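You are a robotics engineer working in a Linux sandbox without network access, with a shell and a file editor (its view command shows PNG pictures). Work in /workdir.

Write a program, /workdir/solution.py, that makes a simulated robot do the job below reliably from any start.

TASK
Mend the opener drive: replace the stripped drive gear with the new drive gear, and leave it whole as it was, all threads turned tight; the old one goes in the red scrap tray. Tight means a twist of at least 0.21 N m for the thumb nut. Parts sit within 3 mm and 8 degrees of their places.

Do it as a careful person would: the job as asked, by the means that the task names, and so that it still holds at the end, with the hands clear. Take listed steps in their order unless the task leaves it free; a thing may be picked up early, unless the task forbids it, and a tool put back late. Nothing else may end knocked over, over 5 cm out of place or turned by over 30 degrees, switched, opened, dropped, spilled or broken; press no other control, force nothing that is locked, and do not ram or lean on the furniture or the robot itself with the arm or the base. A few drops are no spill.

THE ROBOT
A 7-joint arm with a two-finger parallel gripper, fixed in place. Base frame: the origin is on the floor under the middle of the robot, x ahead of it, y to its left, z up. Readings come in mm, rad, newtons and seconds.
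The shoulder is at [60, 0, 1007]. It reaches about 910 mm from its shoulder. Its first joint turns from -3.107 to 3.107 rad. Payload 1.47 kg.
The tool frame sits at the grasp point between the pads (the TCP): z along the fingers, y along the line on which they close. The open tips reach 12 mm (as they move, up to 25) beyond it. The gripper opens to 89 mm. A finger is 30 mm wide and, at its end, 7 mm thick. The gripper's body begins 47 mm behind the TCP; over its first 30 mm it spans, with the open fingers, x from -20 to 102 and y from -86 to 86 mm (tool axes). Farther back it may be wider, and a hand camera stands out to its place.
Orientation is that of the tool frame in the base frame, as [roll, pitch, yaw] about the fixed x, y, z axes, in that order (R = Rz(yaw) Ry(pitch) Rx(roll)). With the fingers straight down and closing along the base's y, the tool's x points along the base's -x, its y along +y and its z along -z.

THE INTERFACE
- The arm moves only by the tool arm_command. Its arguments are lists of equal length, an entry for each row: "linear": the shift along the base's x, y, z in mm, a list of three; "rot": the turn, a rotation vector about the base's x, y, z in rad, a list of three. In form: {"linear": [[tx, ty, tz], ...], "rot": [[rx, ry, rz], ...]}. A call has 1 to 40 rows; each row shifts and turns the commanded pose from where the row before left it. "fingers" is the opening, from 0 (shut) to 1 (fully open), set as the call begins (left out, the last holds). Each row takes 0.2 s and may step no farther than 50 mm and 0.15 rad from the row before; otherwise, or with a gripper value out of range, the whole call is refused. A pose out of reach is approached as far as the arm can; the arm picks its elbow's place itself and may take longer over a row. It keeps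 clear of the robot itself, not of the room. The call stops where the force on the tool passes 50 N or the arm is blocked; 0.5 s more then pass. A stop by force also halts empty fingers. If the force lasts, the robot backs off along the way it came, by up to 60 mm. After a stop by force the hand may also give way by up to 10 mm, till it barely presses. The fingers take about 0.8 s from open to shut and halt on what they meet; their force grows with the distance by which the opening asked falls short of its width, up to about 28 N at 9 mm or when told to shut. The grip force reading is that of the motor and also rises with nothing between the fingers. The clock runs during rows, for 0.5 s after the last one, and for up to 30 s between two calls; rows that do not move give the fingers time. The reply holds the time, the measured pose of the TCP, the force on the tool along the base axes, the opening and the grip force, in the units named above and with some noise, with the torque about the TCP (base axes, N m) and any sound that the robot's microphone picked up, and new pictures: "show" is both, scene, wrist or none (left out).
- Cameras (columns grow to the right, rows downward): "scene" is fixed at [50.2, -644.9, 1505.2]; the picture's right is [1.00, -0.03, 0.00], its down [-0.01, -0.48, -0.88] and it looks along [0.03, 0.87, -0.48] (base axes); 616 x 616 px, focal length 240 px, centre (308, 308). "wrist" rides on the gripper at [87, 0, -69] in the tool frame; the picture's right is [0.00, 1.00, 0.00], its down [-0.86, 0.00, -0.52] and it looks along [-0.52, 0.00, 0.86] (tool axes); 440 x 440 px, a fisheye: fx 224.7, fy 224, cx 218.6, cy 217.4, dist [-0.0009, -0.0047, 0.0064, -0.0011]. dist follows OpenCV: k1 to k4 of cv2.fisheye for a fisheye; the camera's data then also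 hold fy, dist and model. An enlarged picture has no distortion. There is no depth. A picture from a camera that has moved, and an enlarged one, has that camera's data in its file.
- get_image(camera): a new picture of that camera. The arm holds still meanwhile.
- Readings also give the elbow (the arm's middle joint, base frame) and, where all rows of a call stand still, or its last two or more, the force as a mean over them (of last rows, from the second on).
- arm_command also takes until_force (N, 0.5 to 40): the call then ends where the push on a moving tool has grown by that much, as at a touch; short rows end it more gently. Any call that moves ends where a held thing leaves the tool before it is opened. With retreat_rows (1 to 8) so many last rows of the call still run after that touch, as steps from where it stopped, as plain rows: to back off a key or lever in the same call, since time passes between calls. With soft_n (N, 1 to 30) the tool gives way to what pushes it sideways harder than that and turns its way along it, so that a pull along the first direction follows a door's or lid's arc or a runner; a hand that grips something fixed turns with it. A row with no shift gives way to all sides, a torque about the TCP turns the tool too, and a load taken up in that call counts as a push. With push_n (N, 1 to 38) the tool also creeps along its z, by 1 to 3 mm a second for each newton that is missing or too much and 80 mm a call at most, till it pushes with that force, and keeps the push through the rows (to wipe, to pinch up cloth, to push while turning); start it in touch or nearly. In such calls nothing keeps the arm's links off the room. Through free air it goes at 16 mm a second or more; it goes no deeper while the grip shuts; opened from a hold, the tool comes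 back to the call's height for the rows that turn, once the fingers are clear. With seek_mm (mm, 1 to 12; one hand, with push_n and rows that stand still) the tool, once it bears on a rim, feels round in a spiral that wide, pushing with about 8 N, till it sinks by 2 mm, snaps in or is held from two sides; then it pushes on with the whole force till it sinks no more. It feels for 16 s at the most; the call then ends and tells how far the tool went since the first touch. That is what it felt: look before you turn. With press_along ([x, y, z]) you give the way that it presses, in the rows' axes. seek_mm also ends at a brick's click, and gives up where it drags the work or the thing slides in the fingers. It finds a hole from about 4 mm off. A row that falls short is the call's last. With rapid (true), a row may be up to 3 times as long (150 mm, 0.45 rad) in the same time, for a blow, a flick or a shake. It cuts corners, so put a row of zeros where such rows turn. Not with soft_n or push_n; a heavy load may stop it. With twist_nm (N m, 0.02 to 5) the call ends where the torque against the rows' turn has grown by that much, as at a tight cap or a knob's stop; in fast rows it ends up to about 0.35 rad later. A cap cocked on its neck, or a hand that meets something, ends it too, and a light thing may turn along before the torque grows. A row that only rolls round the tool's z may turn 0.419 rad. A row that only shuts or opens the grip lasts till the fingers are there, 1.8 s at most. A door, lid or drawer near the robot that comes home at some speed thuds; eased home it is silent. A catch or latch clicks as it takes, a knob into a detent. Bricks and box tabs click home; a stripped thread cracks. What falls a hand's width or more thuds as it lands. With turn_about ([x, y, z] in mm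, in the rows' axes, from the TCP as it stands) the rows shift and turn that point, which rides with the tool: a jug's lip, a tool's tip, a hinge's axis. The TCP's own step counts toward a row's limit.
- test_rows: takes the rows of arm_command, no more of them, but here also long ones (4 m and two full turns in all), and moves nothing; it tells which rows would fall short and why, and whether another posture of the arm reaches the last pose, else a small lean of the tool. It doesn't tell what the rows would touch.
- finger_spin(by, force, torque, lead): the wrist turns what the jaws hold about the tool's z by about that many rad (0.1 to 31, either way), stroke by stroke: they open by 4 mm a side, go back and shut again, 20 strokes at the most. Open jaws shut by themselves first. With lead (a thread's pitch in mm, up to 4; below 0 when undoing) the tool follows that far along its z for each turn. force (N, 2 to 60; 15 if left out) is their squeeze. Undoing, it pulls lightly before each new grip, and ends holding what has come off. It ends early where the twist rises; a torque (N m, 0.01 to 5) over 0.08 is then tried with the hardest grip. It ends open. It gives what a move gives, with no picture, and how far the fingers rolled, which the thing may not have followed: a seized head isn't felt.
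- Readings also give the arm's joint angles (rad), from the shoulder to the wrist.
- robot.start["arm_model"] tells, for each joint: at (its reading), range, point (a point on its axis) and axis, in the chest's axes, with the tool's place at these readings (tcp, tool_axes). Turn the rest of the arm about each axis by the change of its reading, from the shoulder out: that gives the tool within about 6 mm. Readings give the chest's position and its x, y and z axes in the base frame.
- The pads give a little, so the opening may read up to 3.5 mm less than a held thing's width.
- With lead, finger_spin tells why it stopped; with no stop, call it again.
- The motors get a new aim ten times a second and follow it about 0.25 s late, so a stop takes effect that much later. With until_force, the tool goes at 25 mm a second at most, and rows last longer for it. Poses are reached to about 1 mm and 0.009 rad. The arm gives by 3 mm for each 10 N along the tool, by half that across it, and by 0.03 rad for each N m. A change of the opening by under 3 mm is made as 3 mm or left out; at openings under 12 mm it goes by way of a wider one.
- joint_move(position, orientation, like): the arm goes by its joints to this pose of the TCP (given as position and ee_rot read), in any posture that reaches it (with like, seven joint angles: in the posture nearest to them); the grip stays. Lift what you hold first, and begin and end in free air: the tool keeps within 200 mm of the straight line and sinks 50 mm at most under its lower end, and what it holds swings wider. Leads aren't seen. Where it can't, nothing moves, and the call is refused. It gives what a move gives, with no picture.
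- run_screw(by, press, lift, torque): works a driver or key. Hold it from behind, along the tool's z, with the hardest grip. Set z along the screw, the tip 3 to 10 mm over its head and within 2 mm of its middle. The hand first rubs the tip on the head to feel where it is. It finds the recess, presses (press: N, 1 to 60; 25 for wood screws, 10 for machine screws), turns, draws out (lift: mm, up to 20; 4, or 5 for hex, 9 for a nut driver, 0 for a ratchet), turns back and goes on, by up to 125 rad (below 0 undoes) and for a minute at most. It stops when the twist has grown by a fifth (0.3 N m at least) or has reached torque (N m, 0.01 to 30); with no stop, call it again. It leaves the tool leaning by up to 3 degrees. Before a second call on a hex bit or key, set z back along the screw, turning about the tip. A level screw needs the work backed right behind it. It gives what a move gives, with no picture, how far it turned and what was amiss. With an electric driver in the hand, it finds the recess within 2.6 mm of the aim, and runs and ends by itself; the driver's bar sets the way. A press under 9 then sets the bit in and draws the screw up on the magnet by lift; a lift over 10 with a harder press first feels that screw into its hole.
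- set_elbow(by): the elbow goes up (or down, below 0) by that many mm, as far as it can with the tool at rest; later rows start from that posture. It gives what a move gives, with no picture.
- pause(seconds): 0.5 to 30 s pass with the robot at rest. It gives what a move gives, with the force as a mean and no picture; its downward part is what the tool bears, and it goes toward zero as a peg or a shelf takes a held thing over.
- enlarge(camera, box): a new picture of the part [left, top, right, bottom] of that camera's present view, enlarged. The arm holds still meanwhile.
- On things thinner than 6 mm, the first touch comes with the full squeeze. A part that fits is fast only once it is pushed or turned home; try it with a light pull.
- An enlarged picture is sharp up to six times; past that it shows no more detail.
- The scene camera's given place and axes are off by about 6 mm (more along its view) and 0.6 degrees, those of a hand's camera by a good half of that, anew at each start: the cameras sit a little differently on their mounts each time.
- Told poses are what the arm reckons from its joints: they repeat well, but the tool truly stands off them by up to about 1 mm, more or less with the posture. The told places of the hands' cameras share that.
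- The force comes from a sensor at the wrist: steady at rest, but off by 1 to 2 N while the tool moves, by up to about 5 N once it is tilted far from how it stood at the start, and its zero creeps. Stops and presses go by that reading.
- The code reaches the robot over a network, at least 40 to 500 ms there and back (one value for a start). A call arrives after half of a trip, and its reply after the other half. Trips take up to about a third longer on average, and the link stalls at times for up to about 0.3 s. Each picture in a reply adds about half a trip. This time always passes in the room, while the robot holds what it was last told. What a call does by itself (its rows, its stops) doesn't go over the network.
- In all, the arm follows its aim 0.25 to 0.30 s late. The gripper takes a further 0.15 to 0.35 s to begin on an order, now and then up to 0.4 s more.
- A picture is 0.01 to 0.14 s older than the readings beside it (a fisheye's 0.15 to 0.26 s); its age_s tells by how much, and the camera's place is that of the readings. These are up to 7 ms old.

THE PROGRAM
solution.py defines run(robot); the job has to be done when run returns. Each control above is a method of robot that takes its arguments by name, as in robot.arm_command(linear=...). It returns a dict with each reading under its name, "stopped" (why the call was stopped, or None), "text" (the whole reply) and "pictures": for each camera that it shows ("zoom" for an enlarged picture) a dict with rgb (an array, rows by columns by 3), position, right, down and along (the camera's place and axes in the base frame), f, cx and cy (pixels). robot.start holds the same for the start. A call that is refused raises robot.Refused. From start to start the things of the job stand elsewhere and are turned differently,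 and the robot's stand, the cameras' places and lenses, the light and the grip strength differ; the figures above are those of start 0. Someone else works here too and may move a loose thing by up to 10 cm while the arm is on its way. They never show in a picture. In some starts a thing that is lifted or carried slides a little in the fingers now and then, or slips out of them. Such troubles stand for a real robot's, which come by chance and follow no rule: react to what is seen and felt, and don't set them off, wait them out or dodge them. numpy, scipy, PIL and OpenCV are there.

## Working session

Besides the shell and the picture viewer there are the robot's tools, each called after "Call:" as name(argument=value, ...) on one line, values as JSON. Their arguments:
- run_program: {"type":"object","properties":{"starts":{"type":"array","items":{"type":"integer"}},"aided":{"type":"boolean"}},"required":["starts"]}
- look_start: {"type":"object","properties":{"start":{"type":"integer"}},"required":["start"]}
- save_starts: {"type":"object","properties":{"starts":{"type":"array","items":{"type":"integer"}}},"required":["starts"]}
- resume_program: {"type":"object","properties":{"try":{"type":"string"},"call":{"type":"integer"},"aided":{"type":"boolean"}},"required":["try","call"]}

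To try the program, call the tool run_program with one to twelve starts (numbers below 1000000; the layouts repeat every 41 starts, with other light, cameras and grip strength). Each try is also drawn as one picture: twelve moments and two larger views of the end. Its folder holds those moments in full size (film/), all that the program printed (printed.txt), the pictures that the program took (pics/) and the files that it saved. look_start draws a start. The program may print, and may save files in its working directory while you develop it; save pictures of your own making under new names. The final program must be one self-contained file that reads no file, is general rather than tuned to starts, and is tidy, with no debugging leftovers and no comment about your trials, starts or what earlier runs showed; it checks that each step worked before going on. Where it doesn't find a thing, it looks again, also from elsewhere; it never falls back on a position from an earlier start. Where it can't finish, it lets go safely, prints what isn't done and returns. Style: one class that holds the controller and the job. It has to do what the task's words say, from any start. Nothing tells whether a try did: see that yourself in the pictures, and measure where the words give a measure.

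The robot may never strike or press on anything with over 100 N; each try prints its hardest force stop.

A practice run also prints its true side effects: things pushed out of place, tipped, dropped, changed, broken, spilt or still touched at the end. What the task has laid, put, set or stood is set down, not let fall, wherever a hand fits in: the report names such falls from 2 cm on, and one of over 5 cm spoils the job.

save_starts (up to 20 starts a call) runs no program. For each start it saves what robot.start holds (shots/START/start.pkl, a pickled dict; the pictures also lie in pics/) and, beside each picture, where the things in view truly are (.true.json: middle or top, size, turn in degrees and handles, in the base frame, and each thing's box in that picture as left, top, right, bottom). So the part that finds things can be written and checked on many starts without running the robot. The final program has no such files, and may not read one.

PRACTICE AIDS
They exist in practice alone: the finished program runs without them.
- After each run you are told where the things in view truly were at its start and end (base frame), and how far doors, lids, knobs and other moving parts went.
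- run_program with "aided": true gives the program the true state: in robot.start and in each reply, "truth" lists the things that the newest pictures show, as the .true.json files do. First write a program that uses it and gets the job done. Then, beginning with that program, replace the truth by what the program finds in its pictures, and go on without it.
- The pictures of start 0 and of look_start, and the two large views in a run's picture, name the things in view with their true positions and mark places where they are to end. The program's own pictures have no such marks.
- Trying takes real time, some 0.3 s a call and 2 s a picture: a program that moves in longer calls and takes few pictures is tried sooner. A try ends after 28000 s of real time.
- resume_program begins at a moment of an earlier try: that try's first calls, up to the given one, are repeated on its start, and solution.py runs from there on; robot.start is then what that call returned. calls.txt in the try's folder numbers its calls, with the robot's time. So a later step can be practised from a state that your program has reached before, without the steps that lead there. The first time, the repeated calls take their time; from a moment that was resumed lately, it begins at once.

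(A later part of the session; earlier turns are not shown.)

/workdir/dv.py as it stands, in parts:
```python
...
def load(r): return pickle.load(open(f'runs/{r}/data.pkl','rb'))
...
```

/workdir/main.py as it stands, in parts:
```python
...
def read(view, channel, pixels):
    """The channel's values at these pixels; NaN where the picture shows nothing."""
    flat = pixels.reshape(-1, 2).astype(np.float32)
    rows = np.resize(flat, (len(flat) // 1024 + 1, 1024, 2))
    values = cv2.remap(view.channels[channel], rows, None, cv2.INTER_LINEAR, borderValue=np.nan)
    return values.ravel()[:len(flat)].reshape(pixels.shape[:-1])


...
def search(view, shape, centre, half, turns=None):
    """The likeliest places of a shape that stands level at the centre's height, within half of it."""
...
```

Call:
run_program(starts=[144,145,146,147,148,149,150,151,152,153,164,165], aided=true)

```text
start 144: the program ran to its end; ended at 914 s after 456 calls; force stops 0; side effects: none; picture: runs/043_start144/film.png
truly, at the start (base frame, mm): new drive gear middle [583.0, 42.0, 758.0], turned 11.0 degrees; shaft bracket middle [700.0, 60.0, 830.0], turned -90.0 degrees; limit gear middle [700.0, 60.0, 844.0], turned -90.0 degrees; thumb nut middle [700.0, 60.0, 858.0], turned -90.0 degrees; stripped drive gear middle [700.0, 60.0, 804.0], turned -90.0 degrees; scrap top [627.0, 276.0, 744.0], turned -80.0 degrees; red scrap tray middle [627.0, 276.0, 755.0], turned -80.0 degrees; seed fence middle [584.0, 525.0, 763.0], turned -90.0 degrees; seed fence middle [626.0, 525.0, 763.0], turned -90.0 degrees; feeder perch middle [673.0, 525.0, 771.0], turned -90.0 degrees
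truly, at the end (base frame, mm): new drive gear middle [700.0, 61.0, 804.0], turned -89.0 degrees; shaft bracket middle [700.0, 61.0, 830.0], turned -90.0 degrees; limit gear middle [700.0, 61.0, 844.0], turned -89.0 degrees; thumb nut middle [700.0, 60.0, 858.0], turned 124.0 degrees; stripped drive gear middle [625.0, 275.0, 762.0], turned -90.0 degrees; scrap top [627.0, 276.0, 744.0], turned -80.0 degrees; red scrap tray middle [627.0, 276.0, 755.0], turned -80.0 degrees; leaflet middle [924.0, 85.0, 873.0], turned -91.0 degrees
The drive is mended and the stripped gear is in the scrap tray.
END t 913.6 calls 456 views 61

start 145: the program ran to its end; ended at 799 s after 466 calls; force stops 0; side effects: none; picture: runs/043_start145/film.png
truly, at the start (base frame, mm): new drive gear middle [414.0, 276.0, 758.0], turned 83.0 degrees; shaft bracket middle [382.0, 467.0, 830.0], turned -45.0 degrees; limit gear middle [382.0, 467.0, 844.0], turned -45.0 degrees; thumb nut middle [382.0, 467.0, 858.0], turned -45.0 degrees; stripped drive gear middle [382.0, 467.0, 804.0], turned -45.0 degrees; scrap top [256.0, 620.0, 744.0], turned -15.0 degrees; red scrap tray middle [256.0, 620.0, 755.0], turned -15.0 degrees
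truly, at the end (base frame, mm): new drive gear middle [382.0, 467.0, 804.0], turned -46.0 degrees; shaft bracket middle [382.0, 467.0, 830.0], turned -46.0 degrees; limit gear middle [382.0, 467.0, 844.0], turned -47.0 degrees; thumb nut middle [382.0, 467.0, 858.0], turned -11.0 degrees; stripped drive gear middle [255.0, 619.0, 762.0], turned -45.0 degrees; scrap top [256.0, 620.0, 744.0], turned -15.0 degrees; red scrap tray middle [256.0, 620.0, 755.0], turned -15.0 degrees
The drive is mended and the stripped gear is in the scrap tray.
END t 799.1 calls 466 views 59

start 146: the program ran to its end; ended at 725 s after 442 calls; force stops 0; side effects: none; picture: runs/043_start146/film.png
truly, at the start (base frame, mm): new drive gear middle [573.0, 486.0, 758.0], turned -7.0 degrees; shaft bracket middle [417.0, 573.0, 830.0], turned -45.0 degrees; limit gear middle [417.0, 573.0, 844.0], turned -45.0 degrees; thumb nut middle [417.0, 573.0, 858.0], turned -45.0 degrees; stripped drive gear middle [417.0, 573.0, 804.0], turned -45.0 degrees; scrap top [255.0, 651.0, 744.0], turned -30.0 degrees
truly, at the end (base frame, mm): new drive gear middle [417.0, 573.0, 804.0], turned -46.0 degrees; shaft bracket middle [417.0, 574.0, 830.0], turned -45.0 degrees; limit gear middle [417.0, 573.0, 844.0], turned -46.0 degrees; thumb nut middle [417.0, 573.0, 858.0], turned -5.0 degrees; stripped drive gear middle [257.0, 650.0, 762.0], turned -45.0 degrees; scrap top [255.0, 651.0, 744.0], turned -30.0 degrees; red scrap tray middle [255.0, 651.0, 755.0], turned -30.0 degrees; leaflet middle [530.0, 809.0, 873.0], turned -36.0 degrees
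The drive is mended and the stripped gear is in the scrap tray.
END t 724.5 calls 442 views 59

start 147: the program ran to its end; ended at 783 s after 452 calls; force stops 0; side effects: none; picture: runs/043_start147/film.png
truly, at the start (base frame, mm): new drive gear middle [636.0, -11.0, 758.0], turned 38.0 degrees; shaft bracket middle [700.0, 160.0, 830.0], turned -90.0 degrees; limit gear middle [700.0, 160.0, 844.0], turned -90.0 degrees; thumb nut middle [700.0, 160.0, 858.0], turned -90.0 degrees; stripped drive gear middle [700.0, 160.0, 804.0], turned -90.0 degrees; scrap top [696.0, 341.0, 744.0], turned -83.0 degrees
truly, at the end (base frame, mm): new drive gear middle [700.0, 161.0, 804.0], turned -90.0 degrees; shaft bracket middle [700.0, 161.0, 830.0], turned -90.0 degrees; limit gear middle [700.0, 161.0, 844.0], turned -91.0 degrees; thumb nut middle [700.0, 160.0, 858.0], turned -118.0 degrees; stripped drive gear middle [706.0, 334.0, 762.0], turned -90.0 degrees; scrap top [696.0, 341.0, 744.0], turned -83.0 degrees; red scrap tray middle [696.0, 341.0, 755.0], turned -83.0 degrees; leaflet middle [1010.0, 169.0, 873.0], turned -89.0 degrees
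The drive is mended and the stripped gear is in the scrap tray.
END t 783.0 calls 452 views 58

start 148: the program ran to its end; ended at 702 s after 474 calls; force stops 0; side effects: none; picture: runs/043_start148/film.png
truly, at the start (base frame, mm): new drive gear middle [508.0, 330.0, 758.0], turned -103.0 degrees; shaft bracket middle [453.0, 467.0, 830.0], turned -45.0 degrees; limit gear middle [453.0, 467.0, 844.0], turned -45.0 degrees; thumb nut middle [453.0, 467.0, 858.0], turned -45.0 degrees; stripped drive gear middle [453.0, 467.0, 804.0], turned -45.0 degrees; scrap top [309.0, 602.0, 744.0], turned -37.0 degrees
truly, at the end (base frame, mm): new drive gear middle [453.0, 467.0, 804.0], turned -45.0 degrees; shaft bracket middle [452.0, 467.0, 830.0], turned -46.0 degrees; limit gear middle [453.0, 467.0, 844.0], turned -45.0 degrees; thumb nut middle [453.0, 467.0, 858.0], turned -172.0 degrees; stripped drive gear middle [312.0, 600.0, 762.0], turned -45.0 degrees; scrap top [309.0, 602.0, 744.0], turned -37.0 degrees; red scrap tray middle [309.0, 602.0, 755.0], turned -37.0 degrees; leaflet middle [635.0, 665.0, 873.0], turned -33.0 degrees
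The drive is mended and the stripped gear is in the scrap tray.
END t 702.1 calls 474 views 64

start 149: the program ran to its end; ended at 686 s after 450 calls; force stops 0; side effects: none; picture: runs/043_start149/film.png
truly, at the start (base frame, mm): new drive gear middle [577.0, 295.0, 758.0], turned 81.0 degrees; shaft bracket middle [417.0, 361.0, 830.0], turned -45.0 degrees; limit gear middle [417.0, 361.0, 844.0], turned -45.0 degrees; thumb nut middle [417.0, 361.0, 858.0], turned -45.0 degrees; stripped drive gear middle [417.0, 361.0, 804.0], turned -45.0 degrees; scrap top [308.0, 529.0, 744.0], turned -22.0 degrees; feeder perch middle [69.0, 670.0, 771.0], turned -45.0 degrees; seed fence middle [6.0, 607.0, 763.0], turned -45.0 degrees; seed fence middle [36.0, 637.0, 763.0], turned -45.0 degrees; feeder perch middle [99.0, 700.0, 771.0], turned -45.0 degrees; red scrap tray middle [308.0, 529.0, 755.0], turned -22.0 degrees
truly, at the end (base frame, mm): new drive gear middle [418.0, 360.0, 804.0], turned -45.0 degrees; shaft bracket middle [417.0, 361.0, 830.0], turned -45.0 degrees; limit gear middle [417.0, 361.0, 844.0], turned -46.0 degrees; thumb nut middle [417.0, 361.0, 858.0], turned 54.0 degrees; stripped drive gear middle [306.0, 528.0, 762.0], turned -45.0 degrees; scrap top [308.0, 529.0, 744.0], turned -22.0 degrees; red scrap tray middle [308.0, 529.0, 755.0], turned -22.0 degrees; leaflet middle [556.0, 596.0, 873.0], turned -53.0 degrees
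The drive is mended and the stripped gear is in the scrap tray.
END t 685.6 calls 450 views 60

start 150: the program ran to its end; ended at 729 s after 452 calls; force stops 0; side effects: none; picture: runs/043_start150/film.png
truly, at the start (base frame, mm): new drive gear middle [347.0, 421.0, 758.0], turned -57.0 degrees; shaft bracket middle [382.0, 537.0, 830.0], turned -45.0 degrees; limit gear middle [382.0, 537.0, 844.0], turned -45.0 degrees; thumb nut middle [382.0, 537.0, 858.0], turned -45.0 degrees; stripped drive gear middle [382.0, 537.0, 804.0], turned -45.0 degrees; scrap top [178.0, 641.0, 744.0], turned -74.0 degrees
truly, at the end (base frame, mm): new drive gear middle [382.0, 538.0, 804.0], turned 135.0 degrees; bronze bushing middle [381.0, 538.0, 829.0], turned -46.0 degrees; shaft bracket middle [381.0, 538.0, 830.0], turned -45.0 degrees; limit gear middle [382.0, 537.0, 844.0], turned -46.0 degrees; thumb nut middle [382.0, 537.0, 858.0], turned -161.0 degrees; stripped drive gear middle [175.0, 640.0, 762.0], turned -49.0 degrees; scrap top [178.0, 641.0, 744.0], turned -74.0 degrees; red scrap tray middle [178.0, 641.0, 755.0], turned -74.0 degrees
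The drive is mended and the stripped gear is in the scrap tray.
END t 729.0 calls 452 views 60

start 151: the program ran to its end; ended at 818 s after 521 calls; force stops 0; side effects: none; picture: runs/043_start151/film.png
truly, at the start (base frame, mm): new drive gear middle [389.0, 277.0, 758.0], turned 126.0 degrees; shaft bracket middle [311.0, 467.0, 830.0], turned -45.0 degrees; limit gear middle [311.0, 467.0, 844.0], turned -45.0 degrees; thumb nut middle [311.0, 467.0, 858.0], turned -45.0 degrees; stripped drive gear middle [311.0, 467.0, 804.0], turned -45.0 degrees; scrap top [170.0, 637.0, 744.0], turned -18.0 degrees; red scrap tray middle [170.0, 637.0, 755.0], turned -18.0 degrees
truly, at the end (base frame, mm): new drive gear middle [311.0, 467.0, 804.0], turned -48.0 degrees; shaft bracket middle [311.0, 467.0, 830.0], turned -46.0 degrees; limit gear middle [311.0, 467.0, 844.0], turned -44.0 degrees; thumb nut middle [311.0, 467.0, 858.0], turned 36.0 degrees; stripped drive gear middle [170.0, 639.0, 762.0], turned -45.0 degrees; scrap top [170.0, 637.0, 744.0], turned -18.0 degrees; red scrap tray middle [170.0, 637.0, 755.0], turned -18.0 degrees
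The drive is mended and the stripped gear is in the scrap tray.
END t 817.5 calls 521 views 75

start 152: the program ran to its end; ended at 777 s after 451 calls; force stops 0; side effects: none; picture: runs/043_start152/film.png
truly, at the start (base frame, mm): new drive gear middle [370.0, 397.0, 758.0], turned -162.0 degrees; shaft bracket middle [311.0, 537.0, 830.0], turned -45.0 degrees; limit gear middle [311.0, 537.0, 844.0], turned -45.0 degrees; thumb nut middle [311.0, 537.0, 858.0], turned -45.0 degrees; stripped drive gear middle [311.0, 537.0, 804.0], turned -45.0 degrees; scrap top [121.0, 634.0, 744.0], turned -50.0 degrees
truly, at the end (base frame, mm): new drive gear middle [312.0, 537.0, 804.0], turned 135.0 degrees; shaft bracket middle [311.0, 538.0, 830.0], turned -45.0 degrees; limit gear middle [311.0, 538.0, 844.0], turned -44.0 degrees; thumb nut middle [311.0, 537.0, 858.0], turned -8.0 degrees; stripped drive gear middle [120.0, 635.0, 762.0], turned -45.0 degrees; scrap top [121.0, 634.0, 744.0], turned -50.0 degrees; red scrap tray middle [121.0, 634.0, 755.0], turned -50.0 degrees; leaflet middle [525.0, 773.0, 873.0], turned -66.0 degrees
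The drive is mended and the stripped gear is in the scrap tray.
END t 776.8 calls 451 views 58

start 153: the program ran to its end; ended at 765 s after 440 calls; force stops 0; side effects: none; picture: runs/043_start153/film.png
truly, at the start (base frame, mm): new drive gear middle [327.0, 301.0, 758.0], turned -174.0 degrees; shaft bracket middle [346.0, 431.0, 830.0], turned -45.0 degrees; limit gear middle [346.0, 431.0, 844.0], turned -45.0 degrees; thumb nut middle [346.0, 431.0, 858.0], turned -45.0 degrees; stripped drive gear middle [346.0, 431.0, 804.0], turned -45.0 degrees; scrap top [140.0, 562.0, 744.0], turned -51.0 degrees
truly, at the end (base frame, mm): new drive gear middle [347.0, 431.0, 804.0], turned 135.0 degrees; shaft bracket middle [346.0, 432.0, 830.0], turned -45.0 degrees; limit gear middle [346.0, 432.0, 844.0], turned -44.0 degrees; thumb nut middle [346.0, 431.0, 858.0], turned 44.0 degrees; stripped drive gear middle [140.0, 563.0, 762.0], turned -45.0 degrees; scrap top [140.0, 562.0, 744.0], turned -51.0 degrees; red scrap tray middle [140.0, 562.0, 755.0], turned -51.0 degrees
The drive is mended and the stripped gear is in the scrap tray.
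END t 764.8 calls 440 views 58

start 164: the program ran to its end; ended at 719 s after 468 calls; force stops 0; side effects: none; picture: runs/043_start164/film.png
truly, at the start (base frame, mm): new drive gear middle [592.0, 390.0, 758.0], turned -156.0 degrees; shaft bracket middle [488.0, 502.0, 830.0], turned -45.0 degrees; limit gear middle [488.0, 502.0, 844.0], turned -45.0 degrees; thumb nut middle [488.0, 502.0, 858.0], turned -45.0 degrees; stripped drive gear middle [488.0, 502.0, 804.0], turned -45.0 degrees; scrap top [313.0, 592.0, 744.0], turned -68.0 degrees
truly, at the end (base frame, mm): new drive gear middle [488.0, 503.0, 804.0], turned 135.0 degrees; shaft bracket middle [488.0, 503.0, 830.0], turned -45.0 degrees; limit gear middle [488.0, 503.0, 844.0], turned -46.0 degrees; thumb nut middle [488.0, 502.0, 858.0], turned 179.0 degrees; stripped drive gear middle [312.0, 593.0, 762.0], turned -45.0 degrees; scrap top [313.0, 592.0, 744.0], turned -68.0 degrees; red scrap tray middle [313.0, 592.0, 755.0], turned -68.0 degrees; leaflet middle [588.0, 717.0, 873.0], turned -38.0 degrees
The drive is mended and the stripped gear is in the scrap tray.
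END t 719.1 calls 468 views 58

start 165: the program ran to its end; ended at 873 s after 456 calls; force stops 0; side effects: none; picture: runs/043_start165/film.png
truly, at the start (base frame, mm): new drive gear middle [530.0, -29.0, 758.0], turned 78.0 degrees; shaft bracket middle [650.0, 10.0, 830.0], turned -90.0 degrees; limit gear middle [650.0, 10.0, 844.0], turned -90.0 degrees; thumb nut middle [650.0, 10.0, 858.0], turned -90.0 degrees; stripped drive gear middle [650.0, 10.0, 804.0], turned -90.0 degrees; scrap top [618.0, 247.0, 744.0], turned -84.0 degrees
truly, at the end (base frame, mm): new drive gear middle [650.0, 11.0, 804.0], turned -90.0 degrees; shaft bracket middle [650.0, 11.0, 830.0], turned -90.0 degrees; limit gear middle [650.0, 10.0, 844.0], turned -89.0 degrees; thumb nut middle [650.0, 10.0, 858.0], turned 137.0 degrees; stripped drive gear middle [620.0, 249.0, 762.0], turned -90.0 degrees; scrap top [618.0, 247.0, 744.0], turned -84.0 degrees; red scrap tray middle [618.0, 247.0, 755.0], turned -84.0 degrees; leaflet middle [949.0, 56.0, 873.0], turned -100.0 degrees
The drive is mended and the stripped gear is in the scrap tray.
END t 872.4 calls 456 views 62
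```

```bash
cd /workdir && python an.py '043*' | grep -vE " lean | cal | low |slide 2 calls" | cut -c1-200 | head -60; cat x2.py x3.py | head -40
```

```text
===== runs/043_start144 ['END t 913.6 calls 456 views 61']
     4 !                         < drive_in False  cpu 5.5
    69 !                         < sight False TRUE [627.0, 276.0, 755.0] tilt 0 cpu 0.2
   268 !        (bracket, None   < inspect None TRUE [582.0, 124.0, 746.0] tilt 0 cpu 0.2
   353 !        (old, scrap      < inspect None TRUE [582.0, 124.0, 746.0] tilt 0 cpu 0.2
===== runs/043_start145 ['END t 799.1 calls 466 views 59']
    64 !                         < sight False TRUE [256.0, 620.0, 755.0] tilt 0 cpu 1.2
   174 err      (nut, None       < measure_hold True ERR [0.54 0.51 1.16] yaw 0.5 tilt 4.8 vs 5 hold P([ 0.73  0.28 27.72] yaw -53.2 tilt 175.2 sc -1.00) pitch 0.083 cpu 0.2
===== runs/043_start146 ['END t 724.5 calls 442 views 59']
   283 !        (bush, None      < inspect None TRUE [295.0, 520.0, 746.0] tilt 0 cpu 0.2
===== runs/043_start147 ['END t 783.0 calls 452 views 58']
===== runs/043_start148 ['END t 702.1 calls 474 views 64']
   518 !        (bracket, put_on < pick False  cpu 0.3
   550 !        (bracket, put_on < pick RAISED InterruptedError()
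===== runs/043_start149 ['END t 685.6 calls 450 views 60']
    65 !                         < sight False TRUE [308.0, 529.0, 755.0] tilt 0 cpu 0.2
   188 !        (nut, None       < notice_moves True  cpu 0.3
===== runs/043_start150 ['END t 729.0 calls 452 views 60']
   342 !        (old, scrap      < inspect None TRUE [255.0, 499.0, 746.0] tilt 0 cpu 0.2
   346 !        (old, scrap      < inspect None TRUE [255.0, 499.0, 746.0] tilt 0 cpu 0.2
===== runs/043_start151 ['END t 817.5 calls 521 views 75']
   333 !        (old, scrap      < inspect None TRUE [184.0, 429.0, 746.0] tilt 0 cpu 0.2
   337 !        (old, scrap      < inspect None TRUE [184.0, 429.0, 746.0] tilt 0 cpu 0.2
   427 lowhold  (new, put_on     ~ fit P([324.07 456.22 785.47] yaw -49.8 tilt 24.8 sc 0.35)
   428 !        (new, put_on     < measure_hold False ERR [ 0.23 -0.11  0.46] yaw 10.9 tilt 0.3 vs 0 hold P([ 0.55 -0.14 48.85] yaw 5.6 tilt 179.8 sc -1.00) pitch -0.003 cpu 0.1
   434 lowhold  (new, put_on     ~ fit P([331.54 450.47 795.96] yaw -45.5 tilt 27.0 sc 0.37)
   435 !        (new, put_on     < measure_hold False ERR [ 0.23 -0.21  0.46] yaw 10.9 tilt 0.3 vs 0 hold P([ 0.55 -0.14 48.85] yaw 5.6 tilt 179.8 sc -1.00) pitch -0.003 cpu 0.2
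   441 lowhold  (new, put_on     ~ fit P([324.14 454.65 787.2 ] yaw -50.9 tilt 25.6 sc 0.32)
   442 !        (new, put_on     < measure_hold False ERR [ 0.55 -0.32  0.26] yaw 10.6 tilt 0.2 vs 0 hold P([ 0.55 -0.14 48.85] yaw 5.6 tilt 179.8 sc -1.00) pitch -0.003 cpu 0.2
   448 lowhold  (new, put_on     ~ fit P([323.8  458.74 783.2 ] yaw -38.3 tilt 23.7 sc 0.35)
   449 !        (new, put_on     < measure_hold False ERR [ 0.27 -0.15  0.26] yaw 11.5 tilt 0.3 vs 0 hold P([ 0.55 -0.14 48.85] yaw 5.6 tilt 179.8 sc -1.00) pitch -0.003 cpu 0.2
   455 lowhold  (new, put_on     ~ fit P([311.99 466.48 796.26] yaw -59.3 tilt 1.5 sc 0.26)
   456 !        (new, put_on     < measure_hold False ERR [ 0.6  -0.37  0.26] yaw 10.8 tilt 0.2 vs 0 hold P([ 0.55 -0.14 48.85] yaw 5.6 tilt 179.8 sc -1.00) pitch -0.003 cpu 0.2
   460 slide 37 calls (new, put_on     < slide_on True  cpu 0.9
   510 !        (bush, put_on    < pick False  cpu 0.7
   529 err      (bush, put_on    < inspect P([ 76.03 506.08 753.76] yaw 150.2 tilt 180.0 sc 0.75) ERR [ 0.03  0.08 -0.24] yaw -0.3 tilt 180.0 vs 0 cpu 0.3
   530 err      (bush, put_on    < sight True ERR [ 0.03  0.08 -0.24] yaw 7.3 tilt 180.0 vs 0 cpu 0.4
   614 !        (bracket, put_on < pick RAISED InterruptedError()
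   766 !        (nut, put_on     < pick RAISED InterruptedError()
===== runs/043_start152 ['END t 776.8 calls 451 views 58']
===== runs/043_start153 ['END t 764.8 calls 440 views 58']
===== runs/043_start164 ['END t 719.1 calls 468 views 58']
===== runs/043_start165 ['END t 872.4 calls 456 views 62']
    66 !                         < sight False TRUE [618.0, 247.0, 755.0] tilt 0 cpu 0.8
   407 !        (new, put_on     < inspect None TRUE [513.0, -53.0, 758.0] tilt 0 cpu 0.4
   409 !        (new, put_on     < pick False  cpu 0.7
import glob,os,re
for r in sorted(glob.glob('runs/0*')):
    f=r+'/log.txt' if os.path.exists(r+'/log.txt') else r+'/printed.txt'
    if not os.path.exists(f): continue
    t=open(f).read()
    for m in re.finditer(r'> tighten \((\S+)\)(.*?)< tighten (\w+)',t,re.S):
        z=float(m.group(1)); v=[float(x)-z for x in re.findall(r' T (\S+)',m.group(2))]
        s=sorted(v)[::-1]
        if v: print(r[5:],m.group(3),len(v),' '.join('%.2f'%x for x in s[:3]),end=' | ')
import glob,os,re
n=0
for r in sorted(glob.glob('runs/0*')):
    f=r+'/log.txt' if os.path.exists(r+'/log.txt') else r+'/printed.txt'
    if not os.path.exists(f): continue
    L=open(f).read().split('\n')
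    if not any('> bring' in l for l in L): continue
    n+=1
    for i,l in enumerate(L):
        if 'left the tool' in l and not any('HOOK' in x for x in L[i-3:i+1]):
            m=re.search(r't(\d+) (\[[^\]]*\])',l); row=re.search(r'in row (\d+)',l)
            rec=[x.strip() for x in L[i:i+6] if '> recover' in x]
            out=[x.strip() for x in L[i:i+120] if re.search(r'< (inspect|on_shaft) ',x)]
            print(r[5:],m.group(2),'row',row and row.group(1),rec and rec[0][9:20],'|',out and re.sub(r'\s+',' ',out[0])[:20],out and out[0][-28:])
print(n)
```

```bash
cd /workdir && sed -n 395,430p runs/043_start151/log.txt | cut -c1-230; echo ...; sed -n 498,600p runs/043_start151/log.txt | cut -c1-230
```

```text
      . 232 t361 [-0.21 -0.44  0.  ] [-0. -0.  0.] ((fingers, 0.45)) -> [389.5, 278.2, 902.3] F [1.0, 0.0, -0.3] T 0.01 w 39.5 q7 -1.662 q3 0.234   
      . 233 t363 [  0.    -0.21 -64.02] [ 0. -0. -0.] () -> [390.0, 278.2, 838.2] F [1.1, -0.1, -0.6] T 0.0 w 39.5 q7 -1.632 q3 0.236   
      . 234 t364 [-0.45 -0.21  0.  ] [ 0. -0. -0.] () -> [389.9, 278.1, 838.5] F [1.1, -0.2, -0.3] T 0.0 w 39.5 q7 -1.632 q3 0.236   
      > inspect (new, P([388.95 277.39 739.95] yaw 125.8 tilt 0.0 sc 1.02))  t364 call 234
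        * view 32
        ~ fit P([388.77 277.67 740.63] yaw 125.8 tilt 0.0 sc 0.99)
        ~ fit P([389.45 276.68 738.71] yaw 123.8 tilt 0.5 sc 0.43)
      < inspect P([388.9  277.51 740.29] yaw 125.8 tilt 0.0 sc 1.04) ERR [-0.1   0.51  0.29] yaw -0.2 tilt 0.0 vs 0 cpu 0.4
    < approach (-0.78, 0.00, 0.00, 0.00)  cpu 0.7
    . 237 t368 [ -0.4    0.02 -49.67] [-0. -0. -0.] ((until_force, 8)) -> [389.5, 277.8, 788.0] F [0.7, -0.4, 0.0] T 0.0 w 39.5 q7 -1.592 q3 0.225   
    . 238 t369 [0.   0.   0.47] [-0.  0. -0.] ((until_force, 8)) -> [389.3, 277.6, 789.1] F [0.8, -0.6, 0.4] T -0.01 w 39.5 q7 -1.592 q3 0.225   
    . 239 t370 [0. 0. 0.] [0. 0. 0.] ((fingers, 0.00)) -> [389.3, 277.7, 789.1] F [0.9, -0.8, 0.6] T 0.0 w 27.7 q7 -1.592 q3 0.225   
    . 240 t376 [  0.    0.  135.5] [ 0.  0. -0.] () -> [389.5, 278.1, 924.8] F [0.6, -0.4, -0.8] T 0.01 w 27.0 q7 -1.67 q3 0.244   
  < pick True  cpu 0.7
  > measure_hold ()  t376 call 240
    * view 33
    ~ fit P([389.03 278.69 875.82] yaw 129.3 tilt 0.1 sc 0.98)
  < measure_hold True ERR [0.07 0.69 0.82] yaw 11.3 tilt 0.1 vs 0 hold P([ 0.68  0.23 48.58] yaw 5.6 tilt 179.9 sc -1.00) pitch 0.001 cpu 0.2
  > put_on ()  t377 call 242
    . 243 t383 [-77.81 189.89  -0.2 ] [-0.    0.   -3.04] () -> [312.0, 467.5, 924.8] F [1.3, -0.3, -1.4] T 0.0 w 27.0 q7 1.831 q3 0.339   
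    . 244 t384 [-0.3  0.   0. ] [-0.  0.  0.] () -> [312.4, 467.0, 924.6] F [0.7, -0.7, -1.1] T 0.0 w 27.0 q7 1.831 q3 0.339   
    . elbow [312.4, 467.0, 924.6] [0.764, 0.253, 0.339, 1.864, -0.096, 1.04, 1.831]
    > measure_hold ()  t385 call 245
      * view 34
      ~ fit P([312.94 466.78 875.75] yaw -45.1 tilt 0.2 sc 0.94)
    < measure_hold True ERR [-0.04 -0.28  0.75] yaw 10.9 tilt 0.2 vs 0 hold P([ 0.55 -0.14 48.85] yaw 5.6 tilt 179.8 sc -1.00) pitch -0.003 cpu 0.2
    . 248 t387 [-1.01 -0.23 -4.73] [-0. -0.  0.] () -> [310.9, 467.2, 920.4] F [1.3, -0.5, -1.0] T 0.0 w 27.0 q7 1.843 q3 0.339   
    > slide_on (46.50)  t387 call 248
      . 249 t396 [  0.     0.   -78.49] [-0. -0.  0.] ((until_force, 10)) -> [310.5, 467.5, 841.3] F [-0.6, -2.2, 2.2] T 0.02 w 27.0 q7 1.88 q3 0.314   
      . 250 t398 [ 0.    0.   -9.81] [0. 0. 0.] ((until_force, 10)) -> [310.5, 467.3, 841.3] F [0.8, -1.2, 0.6] T 0.02 w 27.0 q7 1.868 q3 0.272  stopped in row 4: the force on the tool changed by as much as was asked; the commande
      > measure_hold ()  t398 call 250
        * view 35
        ~ fit P([324.07 456.22 785.47] yaw -49.8 tilt 24.8 sc 0.35)
      < measure_hold False ERR [ 0.23 -0.11  0.46] yaw 10.9 tilt 0.3 vs 0 hold P([ 0.55 -0.14 48.85] yaw 5.6 tilt 179.8 sc -1.00) pitch -0.003 cpu 0.1
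      . 253 t400 [0.  0.  2.5] [0. 0. 0.] () -> [310.7, 467.1, 843.2] F [0.6, -0.2, -1.1] T -0.01 w 27.0 q7 1.868 q3 0.274   
      . 254 t401 [0. 0. 0.] [0. 0. 0.] () -> [310.8, 467.1, 843.1] F [0.7, -0.4, -1.3] T 0.0 w 27.0 q7 1.868 q3 0.274   
...
      . elbow [129.3, 443.1, 903.4] [1.028, 0.005, 0.389, 2.231, -0.002, 0.902, -0.941]
      . 290 t448 [  0.     0.   -83.73] [-0.  0. -0.] () -> [128.7, 442.8, 819.2] F [0.6, -0.6, 0.0] T 0.0 w 33.4 q7 -0.866 q3 0.384   
      . 291 t449 [0.33 0.   0.  ] [-0. -0.  0.] () -> [128.9, 442.8, 819.5] F [0.8, -0.5, 0.3] T 0.0 w 33.4 q7 -0.866 q3 0.384   
      > inspect (bush, P([129.63 442.57 739.73] yaw -44.7 tilt 0.0 sc 0.95))  t449 call 291
        * view 43
        ~ fit P([130.09 442.07 739.18] yaw -44.8 tilt 0.3 sc 0.94)
        ~ fit P([129.7  442.42 739.61] yaw -45.0 tilt 1.1 sc 0.52)
      < inspect P([129.83 442.35 739.74] yaw -26.3 tilt 0.0 sc 0.94) ERR [ 0.83 -0.65 -0.26] yaw -3.8 tilt 0.0 vs 0 cpu 0.4
    < approach (-0.78, 0.00, 0.00, 0.00)  cpu 0.7
    . 294 t453 [  0.33  -0.22 -50.  ] [ 0.  0. -0.] ((until_force, 8)) -> [129.2, 442.5, 769.6] F [1.1, -0.4, 0.0] T 0.0 w 33.4 q7 -0.824 q3 0.293   
    . 295 t455 [0. 0. 0.] [0. 0. 0.] ((fingers, 0.00)) -> [129.3, 442.5, 769.7] F [0.9, -0.4, 0.0] T 0.0 w 0.0 q7 -0.824 q3 0.293   
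    . 296 t456 [0. 0. 0.] [0. 0. 0.] ((fingers, 0.38)) -> [129.3, 442.5, 769.7] F [1.1, -0.3, 0.0] T 0.0 w 33.8 q7 -0.824 q3 0.293   
  < pick False  cpu 0.7
  > locate (bush) {'fallen': True} t456 call 296
    . 297 t459 [  0.     0.   133.69] [ 0.  0. -0.] () -> [129.1, 442.7, 902.7] F [0.6, -0.2, -0.1] T -0.01 w 33.8 q7 -0.942 q3 0.358   
    . 298 t460 [ 0.13 -0.    0.  ] [ 0.  0. -0.] ((fingers, 0.38)) -> [129.1, 442.7, 902.4] F [0.6, -0.3, 0.0] T -0.01 w 33.8 q7 -0.942 q3 0.358   
    . elbow [129.1, 442.6, 902.4] [1.058, 0.007, 0.358, 2.231, -0.002, 0.904, -0.942]
    > sight (bush, [129.83 442.35 739.74], 110, (0, 30, 65, 100))  t461 call 299
      * view 44
      ~ search bronze bushing (P([ 76.83 504.85 739.76] yaw 0.0 tilt 0.0 sc 0.84), P([229.83 479.35 739.76] yaw 0.0 tilt 0.0 sc 0.04), P([240.33 468.85 739.76] yaw 0.0 tilt 0.0 sc 0.03))
      ~ search bronze bushing (P([224.43 471.33 769.76] yaw 0.0 tilt 0.0 sc 0.03), P([237.93 460.83 769.76] yaw 0.0 tilt 0.0 sc 0.03))
      ~ search bronze bushing ()
      ~ search bronze bushing ()
      ~ search bronze bushing (P([ 75.33 506.35 739.76] yaw 0.0 tilt 0.0 sc 0.96), P([240.33 467.35 739.76] yaw 0.0 tilt 0.0 sc 0.01))
      ~ search bronze bushing (P([224.43 471.33 769.76] yaw 0.0 tilt 0.0 sc 0.02))
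      ~ search bronze bushing ()
      ~ search bronze bushing ()
      > inspect (bush, P([ 75.33 506.35 739.76] yaw 0.0 tilt 0.0 sc 0.96))  t462 call 301
        * view 45
        ~ fit P([ 76.33 506.06 737.38] yaw 0.5 tilt 0.3 sc 0.78)
        ~ fit P([ 76.67 505.03 736.78] yaw 70.0 tilt 5.0 sc 0.81)
      < inspect P([ 76.03 506.08 753.76] yaw 150.2 tilt 180.0 sc 0.75) ERR [ 0.03  0.08 -0.24] yaw -0.3 tilt 180.0 vs 0 cpu 0.3
    < sight True ERR [ 0.03  0.08 -0.24] yaw 7.3 tilt 180.0 vs 0 cpu 0.4
  < locate None  cpu 0.4
  > pick (bush)  t462 call 302
    > approach (bush)  t462 call 302
      > plan_grasp (bush)  t462 call 302
      < plan_grasp (-0.19, 0.35, 0.00, 0.00)  cpu 0.1
      . 303 t466 [-54.17  63.83   0.  ] [-0.16 -0.3   0.59] ((fingers, 0.45)) -> [76.5, 505.7, 902.3] F [0.1, -1.1, 0.1] T 0.06 w 39.9 q7 -0.991 q3 0.461   
      . 304 t467 [-0.37  0.    0.  ] [-0.  0. -0.] ((fingers, 0.45)) -> [75.7, 505.1, 902.4] F [-0.3, -1.2, 0.3] T 0.07 w 39.9 q7 -0.99 q3 0.463   
      . 305 t469 [  0.     0.48 -81.75] [0. 0. 0.] () -> [75.9, 505.8, 820.4] F [0.1, -0.9, -0.4] T 0.05 w 39.9 q7 -0.871 q3 0.428   
      > inspect (bush, P([ 76.03 506.08 753.76] yaw -44.7 tilt 180.0 sc 0.75))  t469 call 305
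        * view 46
        ~ fit P([ 77.1  506.04 739.15] yaw -56.0 tilt 0.1 sc 0.81)
        ~ fit P([ 77.67 505.88 738.6 ] yaw -44.9 tilt 0.3 sc 0.52)
      < inspect P([ 76.58 506.17 739.74] yaw -28.6 tilt 0.0 sc 0.81) ERR [ 0.58  0.17 -0.26] yaw 0.9 tilt 0.0 vs 0 cpu 0.4
      > plan_grasp (bush)  t470 call 307
      < plan_grasp (-0.19, 0.00, 0.00, 0.00)  cpu 0.3
      . 308 t473 [ 0.    0.   81.76] [-0.  0. -0.] () -> [75.6, 505.7, 902.8] F [0.2, -0.9, -0.1] T 0.04 w 39.9 q7 -0.986 q3 0.48   
      . 309 t475 [ 1.05 -0.02  0.  ] [0.07 0.34 0.  ] ((fingers, 0.38)) -> [75.8, 506.2, 903.0] F [0.2, -0.5, 0.3] T 0.0 w 33.8 q7 -1.316 q3 0.525   
      . elbow [76.8, 506.3, 902.9] [1.042, 0.213, 0.524, 2.002, -0.131, 0.953, -1.316]
      . 311 t477 [  0.18   0.   -83.68] [-0. -0. -0.] () -> [76.7, 505.9, 819.2] F [0.7, -1.0, -0.3] T 0.01 w 33.8 q7 -1.257 q3 0.443   
      > inspect (bush, P([ 76.58 506.17 739.74] yaw -44.7 tilt 0.0 sc 0.81))  t477 call 311
        * view 47
        ~ fit P([ 77.18 505.94 738.86] yaw -44.6 tilt 0.5 sc 0.84)
        ~ fit P([ 76.66 505.95 739.32] yaw -44.4 tilt 0.9 sc 0.52)
      < inspect P([ 76.58 506.08 739.73] yaw -20.9 tilt 0.0 sc 0.88) ERR [ 0.58  0.08 -0.27] yaw 8.6 tilt 0.0 vs 0 cpu 0.4
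    < approach (-0.19, 0.00, 0.00, 0.00)  cpu 1.1
    . 314 t482 [ -0.    -0.09 -50.01] [-0. -0.  0.] ((until_force, 8)) -> [77.1, 506.2, 769.3] F [0.7, -0.7, 0.4] T 0.0 w 33.8 q7 -1.203 q3 0.403   
    . 315 t484 [0. 0. 0.] [0. 0. 0.] ((fingers, 0.00)) -> [77.2, 506.3, 769.4] F [0.7, -0.6, 0.3] T 0.0 w 21.7 q7 -1.203 q3 0.403   
    . 316 t489 [  0.     0.   136.39] [-0. -0. -0.] () -> [76.7, 506.5, 906.0] F [0.7, -0.3, -0.2] T -0.01 w 21.7 q7 -1.323 q3 0.513   
  < pick True  cpu 1.1
  > measure_hold ()  t489 call 316
    * view 48
    ~ fit P([ 76.33 506.64 876.24] yaw -44.7 tilt 0.3 sc 0.82)
  < measure_hold True ERR [ 0.29 -0.38  0.24] yaw 8.3 tilt 0.3 vs 0 hold P([ 0.38  0.18 29.36] yaw -146.4 tilt 179.6 sc -1.00) pitch -0.006 cpu 0.2
  > put_on ()  t490 call 318
    . 319 t494 [235.35 -39.53  -0.23] [ 0.    0.01 -0.01] () -> [311.6, 466.4, 905.6] F [0.7, -0.4, -0.5] T -0.01 w 21.7 q7 -1.805 q3 0.295   
    > measure_hold ()  t494 call 319
      * view 49
      ~ fit P([311.73 466.48 876.03] yaw -45.1 tilt 0.5 sc 0.85)
    < measure_hold True ERR [0.68 0.46 0.03] yaw 7.9 tilt 0.5 vs 0 hold P([ 0.06  0.05 29.97] yaw -146.4 tilt 179.3 sc -1.00) pitch -0.011 cpu 0.2
    . 322 t496 [-0.13  0.15 -4.43] [ 0.    0.01 -0.  ] () -> [311.8, 466.4, 900.5] F [0.9, -0.7, -0.3] T 0.0 w 21.7 q7 -1.81 q3 0.295   
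    > slide_on (82.50)  t496 call 322
      . 323 t502 [  0.     0.   -51.27] [0. 0. 0.] ((until_force, 10)) -> [312.5, 467.0, 851.4] F [0.4, -0.8, 3.8] T 0.0 w 21.7 q7 -1.791 q3 0.29   
    < slide_on True  cpu 0.0
    . 324 t503 [0. 0. 0.] [0. 0. 0.] ((fingers, 0.38)) -> [311.9, 466.1, 849.0] F [0.9, -0.8, 0.3] T -0.01 w 33.4 q7 -1.789 q3 0.29   
    . 325 t505 [ 0.    0.   53.25] [ 0. -0.  0.] () -> [311.7, 466.8, 902.0] F [1.0, -0.7, -0.4] T 0.0 w 33.4 q7 -1.808 q3 0.311   
    > on_shaft (bush)  t505 call 325
      . 326 t506 [-0.38  0.13  0.16] [-0.01 -0.01 -0.59] ((fingers, 1.00)) -> [311.5, 466.9, 902.2] F [1.0, -0.6, 0.0] T 0.01 w 88.9 q7 -1.222 q3 0.25   
      * view 50
      ~ fit P([311.76 466.82 821.64] yaw -15.5 tilt 0.9 sc 0.70)
    < on_shaft P([311.76 466.82 821.64] yaw -15.5 tilt 0.9 sc 0.70) ERR [ 0.67 -0.12 -0.36] yaw -7.5 tilt 0.9 vs 0 cpu 0.2
  < put_on True  cpu 0.4
< bring None  cpu 3.3
> bring (bracket, put_on)  t508 call 328
  > locate (bracket) {'fallen': True} t508 call 328
    . 329 t510 [ -57.75 -117.48    0.  ] [0. 0. 0.] ((fingers, 0.54)) -> [253.8, 348.7, 901.3] F [0.9, -0.9, 0.1] T 0.0 w 47.9 q7 -1.332 q3 0.257   
    . 330 t511 [0.   0.05 0.86] [ 0.  0. -0.] ((fingers, 0.54)) -> [253.9, 349.1, 902.6] F [0.8, -0.7, 0.4] T 0.0 w 47.9 q7 -1.332 q3 0.257   
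    > sight (bracket, [253.67 349.35 739.81], 110, (0, 30, 65, 100))  t511 call 330
      * view 51
      ~ search shaft bracket (P([255.67 347.35 739.76] yaw 137.5 tilt 0.0 sc 0.90), P([195.67 407.35 739.76] yaw 137.5 tilt 0.0 sc 0.37), P([307.67 299.35 739.76] yaw 137.5 tilt 0.0 sc 0.23), P([315.67 447.35 739.76] yaw 143.2 til
      ~ search shaft bracket (P([221.43 416.83 769.76] yaw 103.1 tilt 0.0 sc 0.15), P([301.43 444.83 769.76] yaw 143.2 tilt 0.0 sc 0.13), P([365.43 424.83 769.76] yaw 177.6 tilt 0.0 sc 0.10), P([281.43 376.83 769.76] yaw 68.8 tilt
      ~ search shaft bracket (P([249.43 424.83 804.76] yaw 51.6 tilt 0.0 sc 0.21), P([293.43 376.83 804.76] yaw 34.4 tilt 0.0 sc 0.08), P([341.43 424.83 804.76] yaw 177.6 tilt 0.0 sc 0.07))
      ~ search shaft bracket (P([281.43 376.83 839.76] yaw 11.5 tilt 0.0 sc 0.19), P([225.43 424.83 839.76] yaw 85.9 tilt 0.0 sc 0.17), P([317.43 432.83 839.76] yaw 11.5 tilt 0.0 sc 0.03))
      > inspect (bracket, P([255.67 347.35 739.76] yaw 137.5 tilt 0.0 sc 0.90))  t512 call 332
        * view 52
        ~ fit P([254.08 348.74 739.76] yaw 135.1 tilt 0.6 sc 0.69)
      < inspect P([254.14 348.79 739.6 ] yaw 135.1 tilt 0.0 sc 0.69) ERR [ 1.14 -0.21 -0.4 ] yaw 0.1 tilt 0.0 vs 0 cpu 0.3
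    < sight True ERR [ 1.14 -0.21 -0.4 ] yaw 0.1 tilt 0.0 vs 0 cpu 1.0
  < locate None  cpu 1.0
  > pick (bracket)  t512 call 333
    > approach (bracket)  t512 call 333
```

```bash
cd /workdir && python an.py '03[2-5]*' | grep -E "slide [0-9]+ calls" | grep -v "slide 2 calls" | cut -c1-120; echo; sed -n 430,462p runs/043_start151/log.txt | grep -vE "view|fit|measure_hold" | cut -c1-190; grep -h -A3 "< pick True" runs/03[2-5]*/log.txt runs/043*/log.txt >/dev/null; python - <<'E'
import glob,re,numpy as np
E=[]
for f in sorted(glob.glob('/workdir/runs/03[2-5]*/log.txt')+glob.glob('/workdir/runs/043*/log.txt')):
    t=open(f).read()
    m=re.search(r'> bring \(new, put_on\)(.*?)< bring',t,re.S)
    if not m: continue
    s=m.group(1)
    a=re.findall(r'< measure_hold True ERR \[[^\]]*\] yaw (\S+)',s)
    E.append((f.split('/')[-2],a[:2]))
print([e for e in E if any(abs(float(x))>3 for x in e[1])], len(E))
E
python x2.py | tr '|' '\n' | grep -E "^ ?04" 
```

```text
   527 slide 5 calls (bracket, put_on < slide_on True  cpu 0.2
   585 slide 8 calls (limit, put_on   < slide_on True  cpu 0.2

      . 254 t401 [0. 0. 0.] [0. 0. 0.] () -> [310.8, 467.1, 843.1] F [0.7, -0.4, -1.3] T 0.0 w 27.0 q7 1.868 q3 0.274   
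      . 255 t403 [  0.   0. -11.] [-0. -0.  0.] ((until_force, 11)) -> [310.5, 467.2, 841.3] F [0.8, -1.0, 0.1] T 0.01 w 27.0 q7 1.868 q3 0.272  stopped in row 6: the force on the tool chang
      . 258 t406 [0.  0.  2.5] [0. 0. 0.] () -> [310.4, 467.2, 843.3] F [0.8, -0.3, -1.4] T -0.01 w 27.0 q7 1.868 q3 0.272   
      . 259 t406 [0.03 0.05 0.  ] [ 0.    0.   -0.08] () -> [310.8, 467.1, 843.8] F [0.4, -0.7, -0.7] T 0.0 w 27.0 q7 1.937 q3 0.26   
      . 260 t408 [  0.    0.  -11.7] [ 0. -0. -0.] ((until_force, 12)) -> [310.9, 467.1, 842.1] F [0.5, -0.9, 0.0] T 0.0 w 27.0 q7 1.937 q3 0.26  stopped in row 5: the force on the tool chan
      . 263 t411 [0.  0.  2.5] [0. 0. 0.] () -> [310.8, 467.1, 844.5] F [0.9, -0.7, -0.6] T 0.0 w 27.0 q7 1.936 q3 0.262   
      . 264 t412 [-0.05 -0.1   0.  ] [0.   0.   0.16] () -> [310.6, 467.3, 844.4] F [0.7, -0.7, -1.3] T 0.0 w 27.0 q7 1.789 q3 0.284   
      . 265 t414 [  0.    0.  -12.3] [-0.  0.  0.] ((until_force, 13)) -> [310.5, 467.3, 840.1] F [1.0, -0.6, 0.3] T 0.02 w 27.0 q7 1.792 q3 0.281  stopped in row 7: the force on the tool ch
      . 268 t417 [0.  0.  2.5] [0. 0. 0.] () -> [310.5, 467.3, 842.0] F [0.7, -0.6, -0.6] T -0.01 w 27.0 q7 1.791 q3 0.283   
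      . 269 t418 [0.09 0.15 0.  ] [ 0.    0.   -0.24] () -> [310.9, 467.2, 842.5] F [0.7, -0.5, -1.5] T 0.0 w 27.0 q7 2.014 q3 0.244   
      . 270 t420 [  0.    0.  -10.4] [0. 0. 0.] ((until_force, 14)) -> [311.0, 467.2, 842.1] F [0.3, -1.0, 0.1] T -0.02 w 27.0 q7 2.012 q3 0.244  stopped in row 6: the force on the tool chan
      . 273 t422 [0.  0.  2.5] [0. 0. 0.] () -> [311.0, 467.4, 844.4] F [0.9, -0.3, -0.9] T -0.01 w 27.0 q7 2.011 q3 0.246   
      . 274 t424 [-0.11 -0.2  -0.  ] [0.   0.   0.32] () -> [311.1, 467.4, 844.3] F [0.3, -0.4, -0.9] T 0.0 w 27.0 q7 1.71 q3 0.293   
      . 275 t426 [  0.    0.  -12.2] [-0.  0. -0.] ((until_force, 15)) -> [310.8, 467.5, 835.4] F [0.1, -2.1, 4.1] T 0.0 w 27.0 q7 1.717 q3 0.288   
    < slide_on True  cpu 0.9
    . 276 t427 [0. 0. 0.] [0. 0. 0.] ((fingers, 0.45)) -> [310.8, 467.4, 835.3] F [0.9, -0.4, 0.1] T -0.01 w 39.9 q7 1.717 q3 0.288   
    . 277 t429 [ 0.    0.   70.36] [-0. -0. -0.] () -> [311.0, 467.0, 903.4] F [0.8, -0.1, -0.2] T 0.01 w 39.9 q7 1.684 q3 0.307   
[('043_start151', ['11.3', '10.9'])] 58
 043_start144 True 4 0.36 0.28 0.25 
 043_start145 True 20 0.29 0.29 0.28 
 043_start146 True 13 0.37 0.25 0.24 
 043_start147 True 12 0.33 0.30 0.26 
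 043_start148 True 15 0.38 0.21 0.20 
 043_start149 True 12 0.33 0.20 0.16 
 043_start150 True 12 0.31 0.28 0.26 
 043_start151 True 3 0.33 0.19 0.16 
 043_start152 True 3 0.34 0.21 0.18 
 043_start153 True 4 0.31 0.28 0.21 
 043_start164 True 19 0.32 0.27 0.24 
 043_start165 True 4 0.31 0.29 0.25 
```

```bash
cd /workdir && python - <<'E'
import glob,pickle,numpy as np
C=[]
for f in glob.glob('shots/*/start.pkl'):
    s=pickle.load(open(f,'rb')); C.append(np.r_[s['chest position'],s['arm_model']['joints'][1]['point'] if 'joints' in s['arm_model'] else [0,0,0]])
C=np.array(C,float); print(len(C),C.min(0),C.max(0))
E
python -m pyflakes main.py 2>&1 | head; awk 'length>120' main.py; grep -nE "truth|open\(|pickle|imwrite|print\(" main.py; grep -c "^class " main.py; cp main.py solution.py && python -c "import solution" && cmp main.py solution.py && echo installed
```

```text
51 [-2.0000e-01 -2.0000e-01  1.0067e+03  0.0000e+00  0.0000e+00  0.0000e+00] [2.0000e-01 3.0000e-01 1.0072e+03 0.0000e+00 0.0000e+00 0.0000e+00]
python3.13: No module named pyflakes
1408:            print(f'Stopped: {trouble}. Not done: {", ".join(step[0] for step in steps)}.')
1410:            print('The drive is mended and the stripped gear is in the scrap tray.')
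1414:            print('The hand could not be taken all the way clear.')
1
installed
```

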